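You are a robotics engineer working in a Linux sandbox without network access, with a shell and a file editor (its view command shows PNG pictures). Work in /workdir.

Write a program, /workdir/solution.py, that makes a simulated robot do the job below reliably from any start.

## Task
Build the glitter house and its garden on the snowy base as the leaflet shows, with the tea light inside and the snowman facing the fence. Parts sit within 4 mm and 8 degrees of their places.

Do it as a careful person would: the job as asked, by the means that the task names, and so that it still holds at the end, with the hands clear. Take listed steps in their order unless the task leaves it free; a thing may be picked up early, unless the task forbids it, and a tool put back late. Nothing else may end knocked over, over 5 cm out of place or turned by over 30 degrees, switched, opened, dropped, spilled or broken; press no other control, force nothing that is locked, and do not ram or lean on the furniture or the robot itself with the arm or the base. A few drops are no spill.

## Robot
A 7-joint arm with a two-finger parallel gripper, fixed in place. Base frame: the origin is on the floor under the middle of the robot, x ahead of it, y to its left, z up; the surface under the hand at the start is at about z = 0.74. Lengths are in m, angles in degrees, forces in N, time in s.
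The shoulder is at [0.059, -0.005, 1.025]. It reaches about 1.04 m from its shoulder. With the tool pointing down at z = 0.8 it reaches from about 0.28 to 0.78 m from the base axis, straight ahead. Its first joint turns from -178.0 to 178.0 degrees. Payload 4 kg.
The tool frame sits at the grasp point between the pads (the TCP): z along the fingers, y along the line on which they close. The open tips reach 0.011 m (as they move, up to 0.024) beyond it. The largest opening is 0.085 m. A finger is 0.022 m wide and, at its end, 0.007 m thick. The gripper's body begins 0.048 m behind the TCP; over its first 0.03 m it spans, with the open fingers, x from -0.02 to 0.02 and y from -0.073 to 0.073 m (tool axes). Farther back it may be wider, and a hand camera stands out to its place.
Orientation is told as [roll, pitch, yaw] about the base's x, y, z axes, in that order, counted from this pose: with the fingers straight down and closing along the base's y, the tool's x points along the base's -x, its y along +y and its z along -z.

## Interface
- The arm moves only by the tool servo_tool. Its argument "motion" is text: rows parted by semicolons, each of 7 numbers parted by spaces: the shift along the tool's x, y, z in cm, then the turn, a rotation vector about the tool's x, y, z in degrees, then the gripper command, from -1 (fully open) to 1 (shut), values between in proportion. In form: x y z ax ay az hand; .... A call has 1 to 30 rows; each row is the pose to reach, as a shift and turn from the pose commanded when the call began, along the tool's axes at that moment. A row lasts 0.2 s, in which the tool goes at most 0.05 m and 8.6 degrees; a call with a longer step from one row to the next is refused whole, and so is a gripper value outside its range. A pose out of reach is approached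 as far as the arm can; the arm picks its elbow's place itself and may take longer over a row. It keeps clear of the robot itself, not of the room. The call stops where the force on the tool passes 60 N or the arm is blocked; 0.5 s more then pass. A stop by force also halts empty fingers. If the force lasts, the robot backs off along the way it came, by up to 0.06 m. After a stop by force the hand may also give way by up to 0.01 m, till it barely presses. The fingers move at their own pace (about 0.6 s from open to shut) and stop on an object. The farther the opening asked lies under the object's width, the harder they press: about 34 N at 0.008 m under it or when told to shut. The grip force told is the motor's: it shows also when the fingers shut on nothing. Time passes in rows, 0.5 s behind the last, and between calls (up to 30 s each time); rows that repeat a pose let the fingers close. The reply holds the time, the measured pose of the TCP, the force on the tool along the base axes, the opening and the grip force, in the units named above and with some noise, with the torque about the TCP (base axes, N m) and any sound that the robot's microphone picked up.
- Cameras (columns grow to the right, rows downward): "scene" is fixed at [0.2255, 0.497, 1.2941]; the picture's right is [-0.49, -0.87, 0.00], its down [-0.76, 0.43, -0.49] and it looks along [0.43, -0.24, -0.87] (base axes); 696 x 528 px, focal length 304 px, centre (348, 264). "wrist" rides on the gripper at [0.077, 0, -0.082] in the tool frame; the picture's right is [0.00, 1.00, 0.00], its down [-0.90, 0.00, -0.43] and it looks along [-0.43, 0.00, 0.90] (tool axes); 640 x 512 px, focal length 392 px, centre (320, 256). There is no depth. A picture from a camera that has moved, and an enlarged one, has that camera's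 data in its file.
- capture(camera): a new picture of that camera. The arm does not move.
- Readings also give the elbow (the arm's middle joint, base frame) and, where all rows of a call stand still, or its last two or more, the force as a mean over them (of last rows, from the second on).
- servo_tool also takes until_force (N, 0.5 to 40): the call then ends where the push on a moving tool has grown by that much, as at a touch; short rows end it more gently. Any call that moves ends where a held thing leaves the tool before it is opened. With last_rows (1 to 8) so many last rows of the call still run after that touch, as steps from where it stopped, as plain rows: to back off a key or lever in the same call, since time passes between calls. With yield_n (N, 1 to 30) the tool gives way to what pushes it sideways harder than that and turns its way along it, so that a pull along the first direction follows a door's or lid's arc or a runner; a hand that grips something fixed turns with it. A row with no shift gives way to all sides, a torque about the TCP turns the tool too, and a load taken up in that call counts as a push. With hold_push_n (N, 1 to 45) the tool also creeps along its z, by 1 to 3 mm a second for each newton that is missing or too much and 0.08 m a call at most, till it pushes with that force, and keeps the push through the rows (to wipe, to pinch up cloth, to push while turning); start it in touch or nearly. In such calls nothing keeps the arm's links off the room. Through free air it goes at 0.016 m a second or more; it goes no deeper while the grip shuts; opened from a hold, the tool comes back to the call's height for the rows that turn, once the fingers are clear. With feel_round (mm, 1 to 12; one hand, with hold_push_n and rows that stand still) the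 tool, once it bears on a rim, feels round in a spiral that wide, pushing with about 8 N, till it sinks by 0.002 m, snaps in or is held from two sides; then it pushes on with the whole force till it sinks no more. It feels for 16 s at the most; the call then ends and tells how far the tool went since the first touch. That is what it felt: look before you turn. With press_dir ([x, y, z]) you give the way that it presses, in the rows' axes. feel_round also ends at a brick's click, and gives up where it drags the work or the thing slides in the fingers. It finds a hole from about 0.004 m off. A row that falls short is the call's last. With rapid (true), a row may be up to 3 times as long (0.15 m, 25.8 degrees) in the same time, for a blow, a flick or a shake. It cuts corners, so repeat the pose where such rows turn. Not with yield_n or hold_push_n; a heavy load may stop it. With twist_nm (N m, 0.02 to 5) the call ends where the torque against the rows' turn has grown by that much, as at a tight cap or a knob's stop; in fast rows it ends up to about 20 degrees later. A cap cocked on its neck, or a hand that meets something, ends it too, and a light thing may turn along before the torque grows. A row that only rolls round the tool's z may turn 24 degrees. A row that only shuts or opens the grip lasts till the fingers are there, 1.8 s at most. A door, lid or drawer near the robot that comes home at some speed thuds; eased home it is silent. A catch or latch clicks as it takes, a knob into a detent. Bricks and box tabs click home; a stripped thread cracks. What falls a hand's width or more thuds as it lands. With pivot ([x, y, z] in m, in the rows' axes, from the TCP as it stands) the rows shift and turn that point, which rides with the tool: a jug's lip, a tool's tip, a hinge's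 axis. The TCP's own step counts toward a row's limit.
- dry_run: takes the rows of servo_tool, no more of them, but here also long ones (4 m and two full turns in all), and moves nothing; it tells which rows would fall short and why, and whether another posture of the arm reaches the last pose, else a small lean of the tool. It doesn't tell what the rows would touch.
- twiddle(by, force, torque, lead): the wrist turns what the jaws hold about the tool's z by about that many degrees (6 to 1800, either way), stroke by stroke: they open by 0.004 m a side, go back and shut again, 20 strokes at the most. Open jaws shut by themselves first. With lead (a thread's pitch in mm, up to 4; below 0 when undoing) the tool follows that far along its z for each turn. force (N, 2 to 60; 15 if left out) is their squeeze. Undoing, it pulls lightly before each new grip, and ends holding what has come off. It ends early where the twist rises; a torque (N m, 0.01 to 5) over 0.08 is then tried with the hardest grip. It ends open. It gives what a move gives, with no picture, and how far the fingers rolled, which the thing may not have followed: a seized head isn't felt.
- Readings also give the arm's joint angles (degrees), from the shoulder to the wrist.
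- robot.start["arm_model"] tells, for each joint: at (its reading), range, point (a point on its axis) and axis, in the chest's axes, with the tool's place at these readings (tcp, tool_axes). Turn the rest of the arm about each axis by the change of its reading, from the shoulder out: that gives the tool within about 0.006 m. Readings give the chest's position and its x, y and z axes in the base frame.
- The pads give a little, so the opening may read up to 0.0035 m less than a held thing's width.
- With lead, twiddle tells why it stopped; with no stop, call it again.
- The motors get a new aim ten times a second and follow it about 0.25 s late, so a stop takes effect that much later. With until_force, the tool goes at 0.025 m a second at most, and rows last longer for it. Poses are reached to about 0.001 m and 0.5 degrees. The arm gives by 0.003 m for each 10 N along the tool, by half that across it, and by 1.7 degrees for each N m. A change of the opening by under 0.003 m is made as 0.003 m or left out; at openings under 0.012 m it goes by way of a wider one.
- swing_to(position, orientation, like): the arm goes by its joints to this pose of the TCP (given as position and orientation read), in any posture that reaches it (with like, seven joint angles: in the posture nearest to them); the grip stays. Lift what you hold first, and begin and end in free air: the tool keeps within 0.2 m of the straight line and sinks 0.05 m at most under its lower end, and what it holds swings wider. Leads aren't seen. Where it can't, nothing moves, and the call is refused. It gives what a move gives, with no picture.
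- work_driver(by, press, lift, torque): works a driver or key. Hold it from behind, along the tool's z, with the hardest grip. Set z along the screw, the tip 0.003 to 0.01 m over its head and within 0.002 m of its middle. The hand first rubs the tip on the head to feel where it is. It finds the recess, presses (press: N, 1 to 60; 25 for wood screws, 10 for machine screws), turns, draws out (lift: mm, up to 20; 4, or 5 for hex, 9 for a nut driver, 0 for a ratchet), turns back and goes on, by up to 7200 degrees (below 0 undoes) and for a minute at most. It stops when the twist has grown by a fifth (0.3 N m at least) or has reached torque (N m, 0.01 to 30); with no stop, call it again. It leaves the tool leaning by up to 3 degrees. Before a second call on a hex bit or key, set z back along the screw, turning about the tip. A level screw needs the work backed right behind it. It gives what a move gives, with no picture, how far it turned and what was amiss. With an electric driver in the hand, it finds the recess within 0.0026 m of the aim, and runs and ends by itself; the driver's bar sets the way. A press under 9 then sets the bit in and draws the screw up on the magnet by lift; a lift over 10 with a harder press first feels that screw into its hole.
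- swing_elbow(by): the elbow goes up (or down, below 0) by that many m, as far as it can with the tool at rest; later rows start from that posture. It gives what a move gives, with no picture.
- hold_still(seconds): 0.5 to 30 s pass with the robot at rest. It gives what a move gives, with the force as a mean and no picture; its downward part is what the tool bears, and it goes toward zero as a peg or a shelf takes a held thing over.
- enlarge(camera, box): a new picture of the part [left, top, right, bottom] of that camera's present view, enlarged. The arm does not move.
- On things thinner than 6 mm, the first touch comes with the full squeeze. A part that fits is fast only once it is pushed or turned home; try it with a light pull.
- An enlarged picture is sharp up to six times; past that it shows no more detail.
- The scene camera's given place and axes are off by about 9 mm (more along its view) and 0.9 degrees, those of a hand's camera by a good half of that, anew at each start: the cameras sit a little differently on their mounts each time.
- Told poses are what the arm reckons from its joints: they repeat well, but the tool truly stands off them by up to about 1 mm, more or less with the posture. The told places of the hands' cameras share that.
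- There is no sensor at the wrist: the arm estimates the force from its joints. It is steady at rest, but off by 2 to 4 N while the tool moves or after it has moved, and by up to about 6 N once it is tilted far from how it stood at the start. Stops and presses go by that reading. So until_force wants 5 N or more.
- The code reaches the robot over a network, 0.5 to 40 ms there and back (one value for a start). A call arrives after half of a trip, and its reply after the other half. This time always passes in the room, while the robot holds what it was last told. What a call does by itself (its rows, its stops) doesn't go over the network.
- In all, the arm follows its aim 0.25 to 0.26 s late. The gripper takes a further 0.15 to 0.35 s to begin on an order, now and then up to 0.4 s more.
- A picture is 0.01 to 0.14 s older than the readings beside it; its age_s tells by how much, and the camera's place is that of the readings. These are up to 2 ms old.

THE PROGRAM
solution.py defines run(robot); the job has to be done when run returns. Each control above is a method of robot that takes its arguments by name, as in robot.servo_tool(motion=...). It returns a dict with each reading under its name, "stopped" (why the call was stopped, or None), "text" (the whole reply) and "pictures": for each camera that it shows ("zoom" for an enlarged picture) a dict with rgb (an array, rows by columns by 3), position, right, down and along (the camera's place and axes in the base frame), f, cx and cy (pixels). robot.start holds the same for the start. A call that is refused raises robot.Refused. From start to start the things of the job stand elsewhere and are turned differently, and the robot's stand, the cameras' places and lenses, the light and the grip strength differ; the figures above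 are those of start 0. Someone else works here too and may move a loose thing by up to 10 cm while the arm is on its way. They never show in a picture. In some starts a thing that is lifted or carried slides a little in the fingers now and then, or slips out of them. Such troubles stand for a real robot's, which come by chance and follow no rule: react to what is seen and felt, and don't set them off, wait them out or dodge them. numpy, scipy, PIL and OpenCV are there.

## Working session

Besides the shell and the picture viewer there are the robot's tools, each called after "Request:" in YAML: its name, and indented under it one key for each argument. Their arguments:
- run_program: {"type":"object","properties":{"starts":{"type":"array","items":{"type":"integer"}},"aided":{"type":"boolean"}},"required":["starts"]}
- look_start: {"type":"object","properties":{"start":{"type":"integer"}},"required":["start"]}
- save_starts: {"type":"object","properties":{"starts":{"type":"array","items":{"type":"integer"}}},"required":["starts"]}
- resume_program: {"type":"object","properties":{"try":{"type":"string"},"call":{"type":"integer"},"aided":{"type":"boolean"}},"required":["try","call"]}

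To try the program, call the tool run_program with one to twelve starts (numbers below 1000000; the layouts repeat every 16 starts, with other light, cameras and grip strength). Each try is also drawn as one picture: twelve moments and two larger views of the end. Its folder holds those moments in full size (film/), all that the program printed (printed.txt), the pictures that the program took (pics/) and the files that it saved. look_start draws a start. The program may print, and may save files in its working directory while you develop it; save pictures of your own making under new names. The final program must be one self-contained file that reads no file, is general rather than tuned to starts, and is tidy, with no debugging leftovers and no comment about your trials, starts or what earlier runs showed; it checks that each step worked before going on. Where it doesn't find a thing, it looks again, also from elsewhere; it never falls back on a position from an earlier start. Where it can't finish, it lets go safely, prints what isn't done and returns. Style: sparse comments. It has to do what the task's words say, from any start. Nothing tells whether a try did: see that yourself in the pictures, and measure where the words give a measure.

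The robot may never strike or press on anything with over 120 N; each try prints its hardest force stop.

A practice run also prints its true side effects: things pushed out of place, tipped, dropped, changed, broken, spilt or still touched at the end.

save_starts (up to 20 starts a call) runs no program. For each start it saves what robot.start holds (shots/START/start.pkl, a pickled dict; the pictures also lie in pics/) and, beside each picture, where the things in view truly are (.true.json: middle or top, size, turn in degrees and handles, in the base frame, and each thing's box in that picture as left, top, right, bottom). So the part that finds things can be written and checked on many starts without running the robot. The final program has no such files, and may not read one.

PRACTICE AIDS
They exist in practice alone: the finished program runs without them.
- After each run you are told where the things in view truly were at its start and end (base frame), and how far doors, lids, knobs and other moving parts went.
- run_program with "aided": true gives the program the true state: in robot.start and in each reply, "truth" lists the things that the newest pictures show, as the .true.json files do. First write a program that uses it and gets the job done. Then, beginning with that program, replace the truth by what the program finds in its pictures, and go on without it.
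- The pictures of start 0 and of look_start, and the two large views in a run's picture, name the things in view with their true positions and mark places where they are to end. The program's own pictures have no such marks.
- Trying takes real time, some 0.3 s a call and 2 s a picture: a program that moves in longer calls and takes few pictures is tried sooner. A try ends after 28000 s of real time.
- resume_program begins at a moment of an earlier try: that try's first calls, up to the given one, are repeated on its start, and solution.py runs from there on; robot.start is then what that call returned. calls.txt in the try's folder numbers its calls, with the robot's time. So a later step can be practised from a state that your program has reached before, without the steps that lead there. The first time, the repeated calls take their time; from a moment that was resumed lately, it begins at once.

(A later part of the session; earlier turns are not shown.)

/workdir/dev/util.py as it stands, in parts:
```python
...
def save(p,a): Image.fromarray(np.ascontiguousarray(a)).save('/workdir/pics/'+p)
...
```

```bash
cd /workdir && sed -n 1,700p solution.py
```

```text
"""Builds the glitter house and its garden on the snowy base, in the leaflet's order.

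The hand camera is calibrated on the base. Parts are found by matching small solid models
to its pictures, gripped where the hand has room and reach, measured again in the fingers,
set into their sockets by feel, and checked. What has moved, tipped or dropped is looked
for again and stood up.
"""
from collections import Counter, defaultdict
from contextlib import suppress
from functools import cache, cached_property

import cv2
import numpy as np
from scipy import ndimage
from scipy.spatial import ConvexHull
from scipy.spatial.transform import Rotation

MM = 0.001
X, Y, Z = np.eye(3)
UPRIGHT = [np.eye(3)]
TABLE_GUESS = 0.74
BOARD = 18 * MM  # height of the base and of the rack
DEPTH = 11 * MM  # of sockets and slots


class Setback(Exception):
    """A step did not work out; it may be tried afresh."""


# ---------------------------------------------------------------- poses

def turn(axis, degrees):
    return cv2.Rodrigues(np.radians(np.multiply(axis, degrees), dtype=float))[0]


def rotvec(rot):
    return Rotation.from_matrix(rot).as_rotvec(degrees=True)


def pose(place=(0, 0, 0), rot=np.eye(3)):
    out = np.eye(4)
    out[:3, :3], out[:3, 3] = rot, place
    return out


def spin(degrees, place=(0, 0, 0)):
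    return pose(place, turn(Z, degrees))


def shifted(frame, by):
    return pose(frame[:3, 3] + by, frame[:3, :3])


def inverse(frame):
    return pose(-frame[:3, 3] @ frame[:3, :3], frame[:3, :3].T)


def apply(frame, points):
    return points @ frame[:3, :3].T + frame[:3, 3]


def norm(vectors):
    return np.sqrt(np.square(vectors).sum(-1))


def unit(vectors):
    return vectors / (norm(vectors)[..., None] + 1e-12)


def angle(a, b):
    return np.degrees(np.arccos(np.clip(unit(a) @ unit(b), -1, 1)))


def wrap(degrees):
    return (degrees + 180) % 360 - 180


def yaw_of(frame):
    return np.degrees(np.arctan2(frame[1, 0], frame[0, 0]))


def gap(a, b):
    """Distance and angle between two poses."""
    return norm(a[:3, 3] - b[:3, 3]), norm(rotvec(a[:3, :3].T @ b[:3, :3]))


def grid(centre, half, step):
    ticks = np.arange(-half, half + step / 2, step)
    return np.stack(np.meshgrid(centre[0] + ticks, centre[1] + ticks), -1).reshape(-1, 2)


# ---------------------------------------------------------------- the kit, in mm

class Piece:
    """A convex solid of one colour."""

    def __init__(self, colour, corners):
        self.colour = colour
        self.corners = np.array(corners, float) * MM
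        self.hull = ConvexHull(self.corners)
        self.planes = np.unique(self.hull.equations.round(6), axis=0)
        self.centre = self.corners.mean(0)
        self.radius = norm(self.corners - self.centre).max()

    def skin(self, spacing):
        """Evenly spread surface points and their normals."""
        a, b, c = self.corners[self.hull.simplices].transpose(1, 0, 2)
        area = np.cumsum(norm(np.cross(b - a, c - a))) / 2
        k = np.arange(max(int(area[-1] / spacing ** 2), 1)) + 0.5
        face = np.searchsorted(area, k / len(k) * area[-1])
        u, v = np.sqrt(k * 0.754878 % 1)[:, None], (k * 0.56984 % 1)[:, None]
        points = a[face] * (1 - u) + b[face] * u * (1 - v) + c[face] * u * v
        return points, self.hull.equations[face, :3]

    def contains(self, points):
        return (points @ self.planes[:, :3].T + self.planes[:, 3]).max(1) < 0.02 * MM


def box(colour, xs, ys, zs):
    return Piece(colour, [(x, y, z) for x in xs for y in ys for z in zs])


def slab(colour, outline, ys):
    return Piece(colour, [(x, y, z) for x, z in outline for y in ys])


def circle(radius, count=24, at=(0, 0)):
    a = np.arange(count) * 2 * np.pi / count
    return np.c_[at[0] + radius * np.cos(a), at[1] + radius * np.sin(a)]


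def lathe(colour, *rings):
    return Piece(colour, [(x, y, z) for radius, z in rings for x, y in circle(radius)])


def ball(colour, radius, z):
    return lathe(colour, *[(radius * np.cos(a), z + radius * np.sin(a)) for a in np.linspace(-1.4, 1.4, 11)])


def board(colour, half_x, half_y, rounding):
    rim = [(x + np.sign(x) * (half_x - rounding), y + np.sign(y) * (half_y - rounding))
           for x, y in circle(rounding, 24) @ turn(Z, 7.5)[:2, :2]]
    return Piece(colour, [(x, y, z) for x, y in rim for z in (0, BOARD / MM)])


def inward(axis, tilt):
    """The way that the fingers come in, tilted about their closing axis from straight above."""
    return turn(axis, tilt) @ unit(axis * axis[2] - Z + 1e-6 * X)


class Grip:
    """The fingers close along `axis` on `centre`, with their tips `beyond` mm past it (the first is best).

    Costly grips are for parts that have fallen.
    """

    def __init__(self, centre, axis, width, beyond, cost=0.0, tilts=range(-180, 180, 10)):
        self.centre, self.axis = np.multiply(centre, MM), np.array(axis, float)
        self.width, self.beyond, self.cost, self.tilts = width * MM, np.multiply(beyond, MM), cost, tilts


def by_end(z, width, axes=(Y,)):
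    """Grips from the side, for a lying part."""
    return [Grip((0, 0, z), axis, width, [4, 1.5], 6, [*range(-140, -39, 10), *range(40, 141, 10)]) for axis in axes]


class Shape:
    """A kind of thing. It looks the same in `folds` turns about its z (24 stands for round)."""

    def __init__(self, pieces, folds=1, grips=(), soft=False, panel=False, spacing=2.5):
        self.pieces, self.folds, self.grips, self.soft, self.panel = pieces, folds, grips, soft, panel
        self.corners = np.vstack([p.corners for p in pieces])
        self.height = self.corners[:, 2].max()
        self.middle = (self.corners.min(0) + self.corners.max(0)) / 2
        self.radius = norm(self.corners - self.middle).max()
        self.spacing = spacing * MM
        points, normals, colours = [], [], []
        for piece in pieces:
            p, n = piece.skin(self.spacing)
            bare = ~np.any([other.contains(p + 0.05 * MM * n) for other in pieces], axis=0)
            points.append(p[bare]), normals.append(n[bare]), colours.extend([piece.colour] * bare.sum())
        self.skin, self.normals, self.colours = np.vstack(points), np.vstack(normals), np.array(colours)
        self.cloud = np.vstack([self.skin] + [p.corners[::1 + len(p.corners) // 50] for p in pieces])

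    def twins(self, frame):
        return [frame @ spin(360 * k / self.folds) for k in range(self.folds)]

    @cache
    def rests(self):
        """The turns that bring it from upright to the other ways in which it can lie."""
        if self.panel:
            return [turn(X, 90), turn(X, -90)][:3 - self.folds]
        centre = np.average([p.centre for p in self.pieces], axis=0, weights=[p.hull.volume for p in self.pieces])
        downs = [-Z]
        for down in np.unique(ConvexHull(self.corners).equations[:, :3].round(4), axis=0):
            side = unit(np.cross(down, (1, 2, 3)))
            rocked = down + circle(0.15, 12) @ [side, np.cross(down, side)]
            heights = ((self.corners - centre) @ unit(np.vstack([down, rocked])).T).max(0)
            twins = np.array([twin[:3, :3] @ down for twin in self.twins(np.eye(4))])
            if heights[0] < heights.min() + 0.1 * MM and (twins @ np.transpose(downs)).max() < 0.85:
                downs.append(down)
        return [turn(unit(np.cross(down, -Z) + 1e-6 * X), angle(down, -Z)) for down in downs[1:]]


def tree(colour, radius, height, grip_z, width):
    radii, zs = np.linspace(radius, 3, 6), np.linspace(14, height, 6)
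    tiers = [lathe(colour, (radii[k], zs[k]), (radii[k + 1] - 1.2, zs[k + 1])) for k in range(4)]
    top = lathe(colour, (radii[4], zs[4]), (1.3, height - 1.2), (0.2, height))
    grips, edge, taper = by_end(2, 17.5), np.linspace(0, 11, 12), radius / (height - 14)
    for up, cost, tilts in ((0, 0, range(0, 91, 10)), (12, 5, range(0, 131, 20)), (24, 7, range(0, 131, 20))):
        for tilt in tilts:  # tilted pads meet the cone where it is wider
            down, aside = edge * np.sin(np.radians(tilt)), edge * np.cos(np.radians(tilt))
            met = 2 * np.sqrt(((width / 2 + taper * (down - up)) ** 2 - aside ** 2).max())
            if met > 10:
                grips.append(Grip((0, 0, grip_z + up), Y, met, [0], cost, {tilt, -tilt}))
    return Shape([lathe('trunk', (9, 0), (9, 14)), *tiers, top], 24, grips, soft=True)


def panel(colour, pieces, folds, grips, spans):
    """A flat part with a tab. It is held by its faces, or else by its edges across one of the spans.

    When it lies flat, the pads' lowest corners reach down to its underside.
    """
    for count, (x, z, axis, width) in enumerate(spans + [(0, 6, X, 30)]):
        for tilt in range(-180, 180, 20 if count else 10):
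            ahead, cost = inward(axis, tilt), 6 if count else 4
            if abs(ahead[1]) < 0.4:
                grips.append(Grip((x, 0, z), axis, width, [5], cost, [tilt]))
            if abs(ahead[1]) > 0.3:
                down = np.sign(ahead[1]) * Y
                corner = 11 * unit((down - ahead * (ahead @ down)).round(4))
                grips.append(Grip((x, 0, z) + 1.5 * down - corner, axis, width, [0], cost + 0.5, [tilt]))
    grips += [Grip((x, 0, z), Y, 3, [5], 6, range(-180, 180, 20)) for x, z in ((0, 5), (-18, 20), (18, 20))]
    return Shape([box(colour, (-15, 15), (-1.5, 1.5), (0, 11))] + pieces, folds, grips, panel=True)


def window(x, z, half_x, half_z):
    return box('yellow', (x - half_x, x + half_x), (-1.7, 1.7), (z - half_z, z + half_z))


def gable(pieces, folds, places):
    face = slab('pink', [(-32, 11), (32, 11), (32, 59), (0, 91), (-32, 59)], (-1.5, 1.5))
    grips = [Grip((s * x, 0, z), Y, 3, [8, 5], x / 20) for x, z in places for s in ((-1, 1) if x else (1,))]
    return panel('pink', [face] + pieces, folds, grips, [(0, z, X, 64) for z in (40, 16, 55)])


def roof():
    pieces = [box('pink', (-8, 8), (-8, 8), (42, 66.5)), box('snow', (-8.3, 8.3), (-8.3, 8.3), (66.5, 68))]
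    for s in (-1, 1):
        pieces.append(slab('red', [(0, 42), (0, 45.5), (42 * s, 3.5), (42 * s, 0)], (-39, 39)))
        pieces.append(slab('snow', [(0, 45.5), (0, 46.1), (16 * s, 30.1), (16 * s, 29.5)], (-39, 39)))
    by_chimney = [Grip((0, 0, 59), axis, 16, [10, 6, 2, -2]) for axis in (X, Y)]
    by_slope = [Grip((32 * s, y, 11.7), unit(s * X + Z), 2.5, [5], 4) for s in (-1, 1) for y in (-28, 0, 28)]
    return Shape(pieces, 2, by_chimney + by_slope + [Grip((0, 0, 38), Y, 78, [10, 6], 4)])


def snowman():
    nose = Piece('carrot', [(0, -14.2, 45)] + [(x, -8.3, z) for x, z in circle(1.7, 8, (0, 45))])
    pieces = [box('grey', (-9, 9), (-9, 9), (0, 13)), ball('snow', 12.2, 24.5), ball('snow', 8.8, 43.5),
              lathe('red', (8, 34.5), (8, 38)), lathe('black', (8.4, 50.5), (8.4, 52)),
              lathe('black', (6, 52), (6, 61)), nose]
    axes = [turn(Z, degrees) @ X for degrees in range(0, 180, 15)]
    by_body = [Grip((0, 0, 24.5), axis, 24.4, [9, 5, 2]) for axis in axes]
    return Shape(pieces, 1, by_body + by_end(2, 18, (X, Y)) + by_end(46, 17.6, axes[::2]) + by_end(64, 12, axes[::2]))


def fence():
    pickets = [slab('brown', [(x - 2.7, 11), (x + 2.7, 11), (x + 2.7, 32.5), (x, 36), (x - 2.7, 32.5)], (-1.5, 1.5))
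               for x in np.linspace(-21.8, 21.8, 6)]
    rails = [box('brown', (-24, 24), (-1.4, 1.4), zs) for zs in ((11, 16.5), (26, 30))]
    grips = [Grip((x, 0, 28), Y, 3, [11, 8, 5], abs(x) / 20) for x in (0, -8.7, 8.7, -15, 15)]
    return panel('brown', pickets + rails, 2, grips, [(0, 22, X, 49)] + [(x, 18, Z, 36) for x in (-4.4, 4.4)])


def leaflet():
    return Shape([Piece('paper', [(x, y + dy, z) for x in (-210, 210) for y, z in ((0, 0), (189, 265))
                                  for dy in (0, 4)])], spacing=9)


SHAPES = {
    'tea light': Shape([lathe('shade', (18.5, 0), (18.5, 22.4)), lathe('cream', (18.4, 22.4), (18, 23)),
                        lathe('orange', (2, 23), (4, 29), (0.5, 40))], 24,
                       [Grip((0, 0, 19), Y, 37, [6.5, 4, 1, -2]), Grip((0, 0, 12), Y, 37, [6, 3], 2)]),
    'window gable': gable([window(0, 39, 11.3, 11)], 2, [(0, 74), (12, 70), (21, 60)]),
    'door gable': gable([slab('dark green', circle(8.3, 16, (0, 64)), (-2.2, 2.2)),
                         slab('dark green', [(-9.5, 11), (9.5, 11), *circle(9.5, 16, (0, 34.5))], (-2, 2))], 1,
                        [(0, 82), (12, 76), (22, 58)]),
    'low wall': panel('pink', [box('pink', (-27.5, 27.5), (-1.5, 1.5), (11, 55)),
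                               window(-13, 33.5, 6.8, 8.3), window(13, 33.5, 6.8, 8.3)], 2,
                      [Grip((x, 0, 44), Y, 3, [10, 5, 0, -4], abs(x) / 20) for x in (0, -10, 10, -20, 20)],
                      [(0, z, X, 55) for z in (33, 16, 50)] + [(x, 27.5, Z, 55) for x in (-11, 11)]),
    'roof': roof(),
    'green tree': tree('green', 19, 91, 41, 23.3),
    'gold tree': tree('gold', 16, 74, 35, 20.5),
    'blue tree': tree('blue', 14, 61, 30, 18.7),
    'present': Shape([box('red', (-10, 10), (-10, 10), (0, 28)), box('yellow', (-2, 2), (-10.1, 10.1), (0.2, 28.1)),
                      box('yellow', (-10.1, 10.1), (-2, 2), (0.2, 28.1))], 4,
                     [Grip((0, 0, z), axis, 20, [7, 4, 1, -2], cost) for axis in (X, Y)
                      for z, cost in ((20, 0), (12, 2))] + [Grip((0, 0, 14), Z, 28, [4, -2], 5)], spacing=2),
    'snowman': snowman(),
    'lamp post': Shape([lathe('wood', (9, 0), (9, 14.5)), lathe('black', (5, 14.5), (3, 20)),
                        lathe('black', (3, 20), (3, 51)), lathe('yellow', (7, 51), (7, 64)),
                        lathe('black', (7.9, 64), (1.5, 70))], 24,
                       [Grip((0, 0, 60), Y, 15.6, [10, 5, 3]), Grip((0, 0, 64), Y, 15.6, [5, 2], 2)]
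                       + by_end(6, 18) + by_end(35, 6), spacing=2),
    'fence': fence(),
}
RACK = Shape([board('wood', 37.5, 135, 4)], 2, spacing=5)
RACK_SLOTS = [pose((0, y * MM, BOARD - DEPTH)) for y in range(-115, 116, 46)]
RACKED = ['fence', 'fence', 'low wall', 'low wall', 'door gable', 'window gable']
LEAFLET = leaflet()

# The leaflet's steps: part, socket (x, y, turn) on the base, and the side from which to come in.
STEPS = [
    ('tea light', (-25, 28, 0), (0, 0)),
    ('window gable', (-25, 58, 0), (0, 0)),
    ('low wall', (-55.5, 28, 90), (0, -4)),
    ('low wall', (5.5, 28, 90), (0, -4)),
    ('door gable', (-25, -2, 0), (0, -4)),
    ('roof', (-25, 28, 0), (0, 0)),
    ('blue tree', (-92, 46, 0), (0, 0)),
    ('gold tree', (88, 8, 0), (0, 0)),
    ('green tree', (56, 48, 0), (0, 0)),
    ('present', (86, -50, 0), (0, 0)),
    ('snowman', (40, -18, 0), (0, 0)),
    ('lamp post', (-88, -16, 0), (0, 0)),
    ('fence', (-72, -58, 0), (0, 0)),
    ('fence', (22, -58, 0), (0, 0)),
]
ROOF_SEAT = BOARD + 38 * MM


def seat_of(name, socket):
    x, y, yaw = socket
    return spin(yaw, (x * MM, y * MM, ROOF_SEAT if name == 'roof' else BOARD - DEPTH))


def base_marks():
    """Outlines of the sockets' mouths and of the path."""
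    def oblong(half_x, half_y):
        return np.array([(-half_x, -half_y), (half_x, -half_y), (half_x, half_y), (-half_x, half_y)])
< truncated lines 342-366 >
...ength * (k + 0.5) / count)) * MM, BOARD])
                normals.append([-along[1], along[0], 0])
    return np.array(points), np.array(normals)


BASE = Shape([board('snow', 112, 76, 8)] + [Piece(colour, [(x, y, z) for x, y in outline for z in (17, 18.1)])
                                           for colour, outline in base_marks()], spacing=4)
BASE_EDGES = base_edges()


class Thing:
    """A thing on the table; one that has a holder moves with it."""

    def __init__(self, name, shape, local, holder=None):
        self.name, self.shape, self.local, self.holder = name, shape, local, holder

    @property
    def pose(self):
        return self.local if self.holder is None else self.holder.pose @ self.local

    @property
    def middle(self):
        return apply(self.pose, self.shape.middle)

    def put(self, frame, holder=None):
        self.holder, self.local = holder, frame if holder is None else inverse(holder.pose) @ frame

    @property
    def tilt(self):
        return angle(self.pose[:3, 2], Z)

    @property
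    def cloud(self):
        return apply(self.pose, self.shape.cloud)

    def off(self, goal):
        """Distance and angle from a goal, or from the nearest pose that looks the same."""
        distance = norm(self.middle - apply(goal, self.shape.middle))
        if self.shape.folds == 24:
            return distance, angle(self.pose[:3, 2], goal[:3, 2])
        return distance, min(gap(self.pose, twin)[1] for twin in self.shape.twins(goal))

    def at(self, goal):
        """Whether it is at a goal, as nearly as pictures tell; no socket keeps the roof in place."""
        distance, degrees = self.off(goal)
        return distance < (2.5 if self.name == 'roof' else 3.5) * MM and degrees < 7


class Spot(Thing):
    """A place to set a part. It comes down `side` mm off the place until it is just over it."""

    def __init__(self, local, holder=None, cost=0.0, side=(0, 0)):
        super().__init__('spot', None, local, holder)
        self.cost, self.side = cost, np.r_[side, 0] * MM


# ---------------------------------------------------------------- the arm and its hand

FINGERS_DOWN = np.diag([-1.0, 1.0, -1.0])
WIDEST = 85 * MM
CAMERA_AT = np.array([0.077, 0, -0.082])
CAMERA_ALONG = unit(np.array([-0.43, 0, 0.90]))


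def tip_reach(opening):
    """How far the finger tips stand out beyond the TCP."""
    return (np.sqrt(57.15 ** 2 - (opening / MM / 2 - 5.2) ** 2) - 32.8) * MM


def hand_boxes(opening):
    """The +y half of the hand as boxes (centres, half sizes) in the tool frame; the pad is first."""
    y, tip = opening / MM / 2, tip_reach(opening) / MM
    boxes = [((0, y + 3.5, tip - 19), (11, 3.5, 19)), ((0, y + 10, tip - 25), (11, 4, 19)),
             ((0, y + 17, tip - 52), (15, 17, 7)), ((0, 0, -78), (15, 44, 28)), ((0, 0, -200), (38, 38, 96)),
             ((-43, 0, -107), (14, 19, 22)), ((82, 0, -104), (19, 15, 19)), ((40, 0, -160), (41, 46, 24))]
    knuckle = np.array([57 + y / 6, -68 - y * 0.58])
    for start, end, half_x in (((y + 26, tip - 54), knuckle, 14), ((y + 7, tip - 45), (12.7, -81), 19.5)):
        boxes += [((0, *at), (half_x, 7.5, 7.5)) for at in np.linspace(start, end, 5)[1:]]
    return np.array(boxes, float).transpose(1, 0, 2) * MM


def hand_shape(opening, margin=1.2):
    """The part of the hand that its camera can see."""
    pieces = [box('black', *[(c - h - margin, c + h + margin) for c, h in zip(centre * (1, side, 1), half)])
              for centre, half in zip(*hand_boxes(opening) / MM) if centre[2] > -76 for side in (-1, 1)]
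    return Shape(pieces, spacing=1000)


@cache
def hand_cloud(millimetres):
    """Points on the hand's surface at this opening."""
    points = []
    for centre, half in zip(*hand_boxes(millimetres * MM)):
        counts = (2 * half / (3 * MM if centre[2] > -0.03 else 6 * MM)).astype(int) + 2
        cube = np.stack(np.meshgrid(*[np.linspace(-1, 1, n) for n in counts]), -1).reshape(-1, 3)
        points.append(centre + half * cube[abs(cube).max(1) == 1])
    points = np.vstack(points)
    return np.vstack([points[points[:, 1] >= 0] * (1, side, 1) for side in (-1, 1)])


class Hold:
    """One way to hold a shape; `tool` is the tool's pose in the shape's frame."""

    def __init__(self, grip, side, tilt, beyond):
        y, z = grip.axis * side, inward(grip.axis, tilt)
        self.tool = pose(grip.centre - z * (tip_reach(grip.width) - beyond), np.c_[np.cross(y, z), y, z])
        self.grip, self.opening = grip, min(grip.width + (11 if grip.cost < 5 else 8) * MM, WIDEST)
        self.cost = grip.cost + min((grip.beyond[0] - beyond) / (5 * MM), 2)

    def fits(self, shape):
        """Whether the pads alone touch the shape."""
        points = apply(inverse(self.tool), shape.cloud)
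        points[:, 1] = abs(points[:, 1])
        centres, halves = hand_boxes(self.grip.width)
        gaps = (abs(points[:, None] - centres) - halves).max(2).min(0)
        return (shape.soft or gaps[0] > -0.6 * MM) and gaps[1:].min() > 2 * MM

    def room(self, tool):
        """Points on the open hand, and on the finger tips once shut, which may brush the table."""
        y, z = self.grip.width / 2 + 3 * MM, tip_reach(self.grip.width)
        tips = np.array([(x, side * y, z) for x in (-11 * MM, 0, 11 * MM) for side in (-1, 1)])
        return np.vstack([apply(tool, hand_cloud(round(self.opening / MM))), apply(tool, tips) + 1.2 * MM * Z])


@cache
def holds(shape):
    ways = [Hold(grip, side, tilt, beyond) for grip in shape.grips for side in (1, -1)
            for tilt in grip.tilts for beyond in grip.beyond]
    return [hold for hold in ways if hold.fits(shape)]


def way_out(tool):
    """The steepest way up that runs along the pads."""
    return unit(Z - tool[:3, 1] * tool[2, 1])


def tool_pose(place, yaw, pitch=0.0):
    return pose(place, turn(Z, yaw) @ turn(Y, pitch) @ FINGERS_DOWN)


def view_pose(target, yaw, pitch, distance):
    """The tool pose from which the hand camera looks at `target`."""
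    rot = tool_pose(target, yaw, pitch)[:3, :3]
    return pose(target - rot @ (CAMERA_AT + CAMERA_ALONG * distance), rot)


def lean_and_yaw(tool):
    """Splits a tool orientation into a turn about the vertical, followed by a lean."""
    lean = unit(np.cross(-Z, tool[:3, 2])) * angle(-Z, tool[:3, 2])
    return lean, yaw_of(turn(lean, -1) @ tool[:3, :3] @ FINGERS_DOWN)


class Arm:
    def __init__(self, robot):
        self.robot = robot
        model = robot.start['arm_model']
        joints = np.array(model['point'])
        self.shoulder = robot.start['chest position'] + np.r_[joints[0, :2], joints[1, 2]]
        self.upper_arm, self.forearm = norm(joints[3] - joints[1]), norm(joints[5] - joints[3])
        self.hand_length = norm(model['tcp'] - joints[5])
        self.asked = WIDEST
        self.note(robot.start)

    def note(self, reply):
        self.reply = reply
        rot = Rotation.from_euler('xyz', reply['orientation'], degrees=True).as_matrix()
        self.pose = pose(reply['position'], rot @ FINGERS_DOWN)
        self.opening, self.squeeze = reply['opening'], reply['finger_force']
        return reply

    def bearing(self, place):
        return np.degrees(np.arctan2(place[1] - self.shoulder[1], place[0] - self.shoulder[0]))

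    def wrist(self, tool):
        return tool[:3, 3] - self.hand_length * tool[:3, 2]

    def slack(self, tool):
        """How much farther the arm could stretch."""
        return self.upper_arm + self.forearm - norm(self.wrist(tool) - self.shoulder)

    def posture(self, tool):
        """With the elbow up: the forearm's roll, the wrist's bend and the hand's winding (-360 to 0 is allowed)."""
        reach = self.wrist(tool) - self.shoulder
        across, length = unit(np.array([-reach[1], reach[0], 0])), norm(reach)
        cosine = (self.forearm ** 2 + length ** 2 - self.upper_arm ** 2) / (2 * self.forearm * length)
        forearm = turn(across, np.degrees(np.arccos(np.clip(cosine, -1, 1)))) @ reach
        hinge = np.cross(forearm, tool[:3, 2])
        sign = 1 if hinge @ across > 0 else -1
        winding = np.degrees(np.arctan2(-sign * hinge @ tool[:3, 0], sign * hinge @ tool[:3, 1]))
        return angle(sign * hinge, across), sign * angle(forearm, tool[:3, 2]), winding % 360 - 360

    def winding(self, tool):
        return self.posture(tool)[2]

    def within_reach(self, tool, slack=0.012):
        """The same pose, leaned outward as far as the reach and the wrist's bend demand."""
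        axis = turn(Z, self.bearing(tool[:3, 3])) @ -Y
        for degrees in range(0, 60, 2):
            leaned = pose(tool[:3, 3], turn(axis, degrees) @ tool[:3, :3])
            if self.slack(leaned) >= slack and self.posture(leaned)[1] < 110:
                break
        return leaned

    @staticmethod
    def line(start, goal, step, extra_turn=0):
        """Evenly spaced poses from start to goal."""
        (lean0, yaw0), (lean1, yaw1) = lean_and_yaw(start), lean_and_yaw(goal)
        shift, by = goal[:3, 3] - start[:3, 3], wrap(yaw1 - yaw0) + extra_turn
        count = int(max(norm(shift) / step, (abs(by) + norm(lean1 - lean0)) / 7.5)) + 1
        return [pose(start[:3, 3] + shift * s,
                     turn(lean0 + (lean1 - lean0) * s, 1) @ turn(Z, yaw0 + by * s) @ FINGERS_DOWN)
                for s in np.arange(1, count + 1) / count]

    def line_to(self, goal, step):
        """A line from here that turns the hand round the way that the last joint allows."""
        swing = wrap(self.bearing(self.wrist(goal)) - self.bearing(self.wrist(self.pose)))
        by = wrap(lean_and_yaw(goal)[1] - lean_and_yaw(self.pose)[1]) - swing
        by += wrap(self.winding(goal) - self.winding(self.pose) - by)
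        extra = min((0, -360, 360), key=lambda extra: max(abs(self.reply['joint angles'][6] + by + extra), 188))
        return self.line(self.pose, goal, step, extra)

    def rows(self, poses):
        hand = np.clip(1 - 2 * self.asked / WIDEST, -1, 1)
        steps = [inverse(self.pose) @ p for p in poses]
        return '; '.join(' '.join(f'{v:.4f}' for v in (*s[:3, 3] * 100, *rotvec(s[:3, :3]), hand)) for s in steps)

    def follow(self, poses, **options):
        """Goes through the poses; returns why it was stopped, or None."""
        path = self.dense([self.pose] + poses)
        for first in range(0, len(path), 20):
            batch = self.dense([self.pose] + path[first:first + 20])
            if len(batch) > len(path[first:first + 20]) + 3:
                return 'the arm fell short of its way'
            rest = [] if options or first + 20 < len(path) else [batch[-1]]
            stopped = self.note(self.robot.servo_tool(motion=self.rows(batch + rest), **options))['stopped']
            if stopped:
                return stopped
        return None

    @staticmethod
    def dense(poses):
        out = []
        for a, b in zip(poses, poses[1:]):
            distance, degrees = gap(a, b)
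            count = int(max(distance / 0.048, degrees / 8.4)) + 1
            by = rotvec(a[:3, :3].T @ b[:3, :3])
            out += [pose(a[:3, 3] + (b[:3, 3] - a[:3, 3]) * s, a[:3, :3] @ turn(by, s))
                    for s in np.arange(1, count + 1) / count]
        return out

    def fingers(self, opening):
        self.asked = min(opening, WIDEST)
        self.note(self.robot.servo_tool(motion=self.rows([self.pose] * 4)))

    @property
    def holding(self):
        return self.opening > self.asked + MM

    def raise_elbow(self):
        """Brings the elbow back up if it has wandered to the side."""
        reach = unit(self.wrist(self.pose) - self.shoulder)
        if abs((self.reply['elbow'] - self.shoulder) @ unit(np.cross(reach, Z))) > 0.1:
            self.note(self.robot.swing_elbow(by=0.3))

    @property
    def twisted(self):
        """Whether the shoulder or the wrist has turned over."""
        joints = self.reply['joint angles']
        return joints[1] < 0 or abs(joints[4]) > 110

    def swing(self, goal):
        """Goes to a pose in free air by the joints, into the elbow-up posture."""
        orientation = Rotation.from_matrix(goal[:3, :3] @ FINGERS_DOWN).as_euler('xyz', degrees=True)
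        like = [self.bearing(goal[:3, 3]), 30, 0, 80, 0, 70, self.winding(goal) + 180]
        self.note(self.robot.swing_to(position=goal[:3, 3].tolist(), orientation=orientation.tolist(),
                                      like=[float(v) for v in like]))


# ---------------------------------------------------------------- pictures

def passing(rays, centre, radius):
    """Which rays from the origin pass through a sphere."""
    return (rays @ centre) ** 2 > centre @ centre - radius ** 2


def cast(eye, rays, things):
    """What each ray meets first: its distance, the thing's index (-1 for none) and its colour."""
    depth, owner = np.full(len(rays), np.inf), np.full(len(rays), -1)
    colour = np.full(len(rays), 'table', 'U12')
    for k, thing in enumerate(things):
        frame = thing.pose
        start, along = apply(inverse(frame), eye), rays @ frame[:3, :3]
        near = np.flatnonzero(passing(along, thing.shape.middle - start, thing.shape.radius))
        for piece in thing.shape.pieces if len(near) else ():
            some = near[passing(along[near], piece.centre - start, piece.radius)]
            if not len(some):
                continue
            rate = along[some] @ piece.planes[:, :3].T + 1e-12
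            reach = -(piece.planes[:, :3] @ start + piece.planes[:, 3]) / rate
            enter = np.where(rate < 0, reach, 0).max(1)
            hit = (enter < np.where(rate > 0, reach, np.inf).min(1)) & (enter < depth[some])
            depth[some[hit]], owner[some[hit]], colour[some[hit]] = enter[hit], k, piece.colour
    return depth, owner, colour


class Camera:
    """What is learnt about a camera: how it sits on its mount, and its colour balance."""

    def __init__(self):
        self.mount, self.gain = np.eye(4), np.ones(3, np.float32)


class View:
    def __init__(self, picture, camera, tool=None, opening=None):
        self.camera, self.hand = camera, [] if tool is None else [Thing('hand', hand_shape(opening), tool)]
        self.rgb = np.asarray(picture['rgb'], np.float32)
        self.f, self.centre = picture['f'], np.array([picture['cx'], picture['cy']]) - 0.5
        axes = np.c_[picture['right'], picture['down'], picture['along']]
        self.told = pose(picture['position'], Rotation.from_matrix(axes).as_matrix())
        self.refresh()

    @cached_property
    def tints(self):
        return tint(cv2.GaussianBlur(self.rgb, None, 0.7), self.camera.gain)

    def place(self, mount):
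        self.frame = self.told @ mount
        self.eye = self.frame[:3, 3]

    def refresh(self):
        self.place(self.camera.mount)
        self.free = np.ones(self.rgb.shape[:2], np.float32)
        self.free = self.without(self.hand)

    def without(self, things, margin=0):
```

```bash
cd /workdir && cat dev/mont.py | head -30; python3 - <<'E'
from PIL import Image, ImageDraw
import glob
fs=sorted(glob.glob('runs/038_start333/pics/*_wrist.png'))
def sheet(lo,hi,out):
    sel=[f for f in fs if lo<=int(f.split('/')[-1][:3])<=hi]
    W,H=320,256;cols=6
    rows=(len(sel)+cols-1)//cols
    im=Image.new('RGB',(cols*W,rows*H))
    for k,f in enumerate(sel):
        p=Image.open(f).convert('RGB').resize((W,H))
        ImageDraw.Draw(p).text((4,4),f.split('/')[-1][:3],fill=(255,0,0))
        im.paste(p,((k%cols)*W,(k//cols)*H))
    im.save(out);print(len(sel))
sheet(294,375,'pics/s333_a.png')
sheet(376,475,'pics/s333_b.png')
E
```

```text
import sys
from PIL import Image, ImageDraw
# usage: mont.py out cols scale rot files...
out,cols,scale,rot=sys.argv[1],int(sys.argv[2]),float(sys.argv[3]),int(sys.argv[4]); fs=sys.argv[5:]
ims=[Image.open(f).convert('RGB').rotate(rot,expand=True) for f in fs]
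w=int(max(i.width for i in ims)*scale);h=int(max(i.height for i in ims)*scale)
W=Image.new('RGB',(w*cols,h*((len(ims)+cols-1)//cols)))
for k,(i,f) in enumerate(zip(ims,fs)):
    i=i.resize((int(i.width*scale),int(i.height*scale)),Image.LANCZOS); ImageDraw.Draw(i).text((2,2),f.split('/')[-1][:-4],fill=(255,255,0))
    W.paste(i,((k%cols)*w,(k//cols)*h))
W.save(out)
25
27
```

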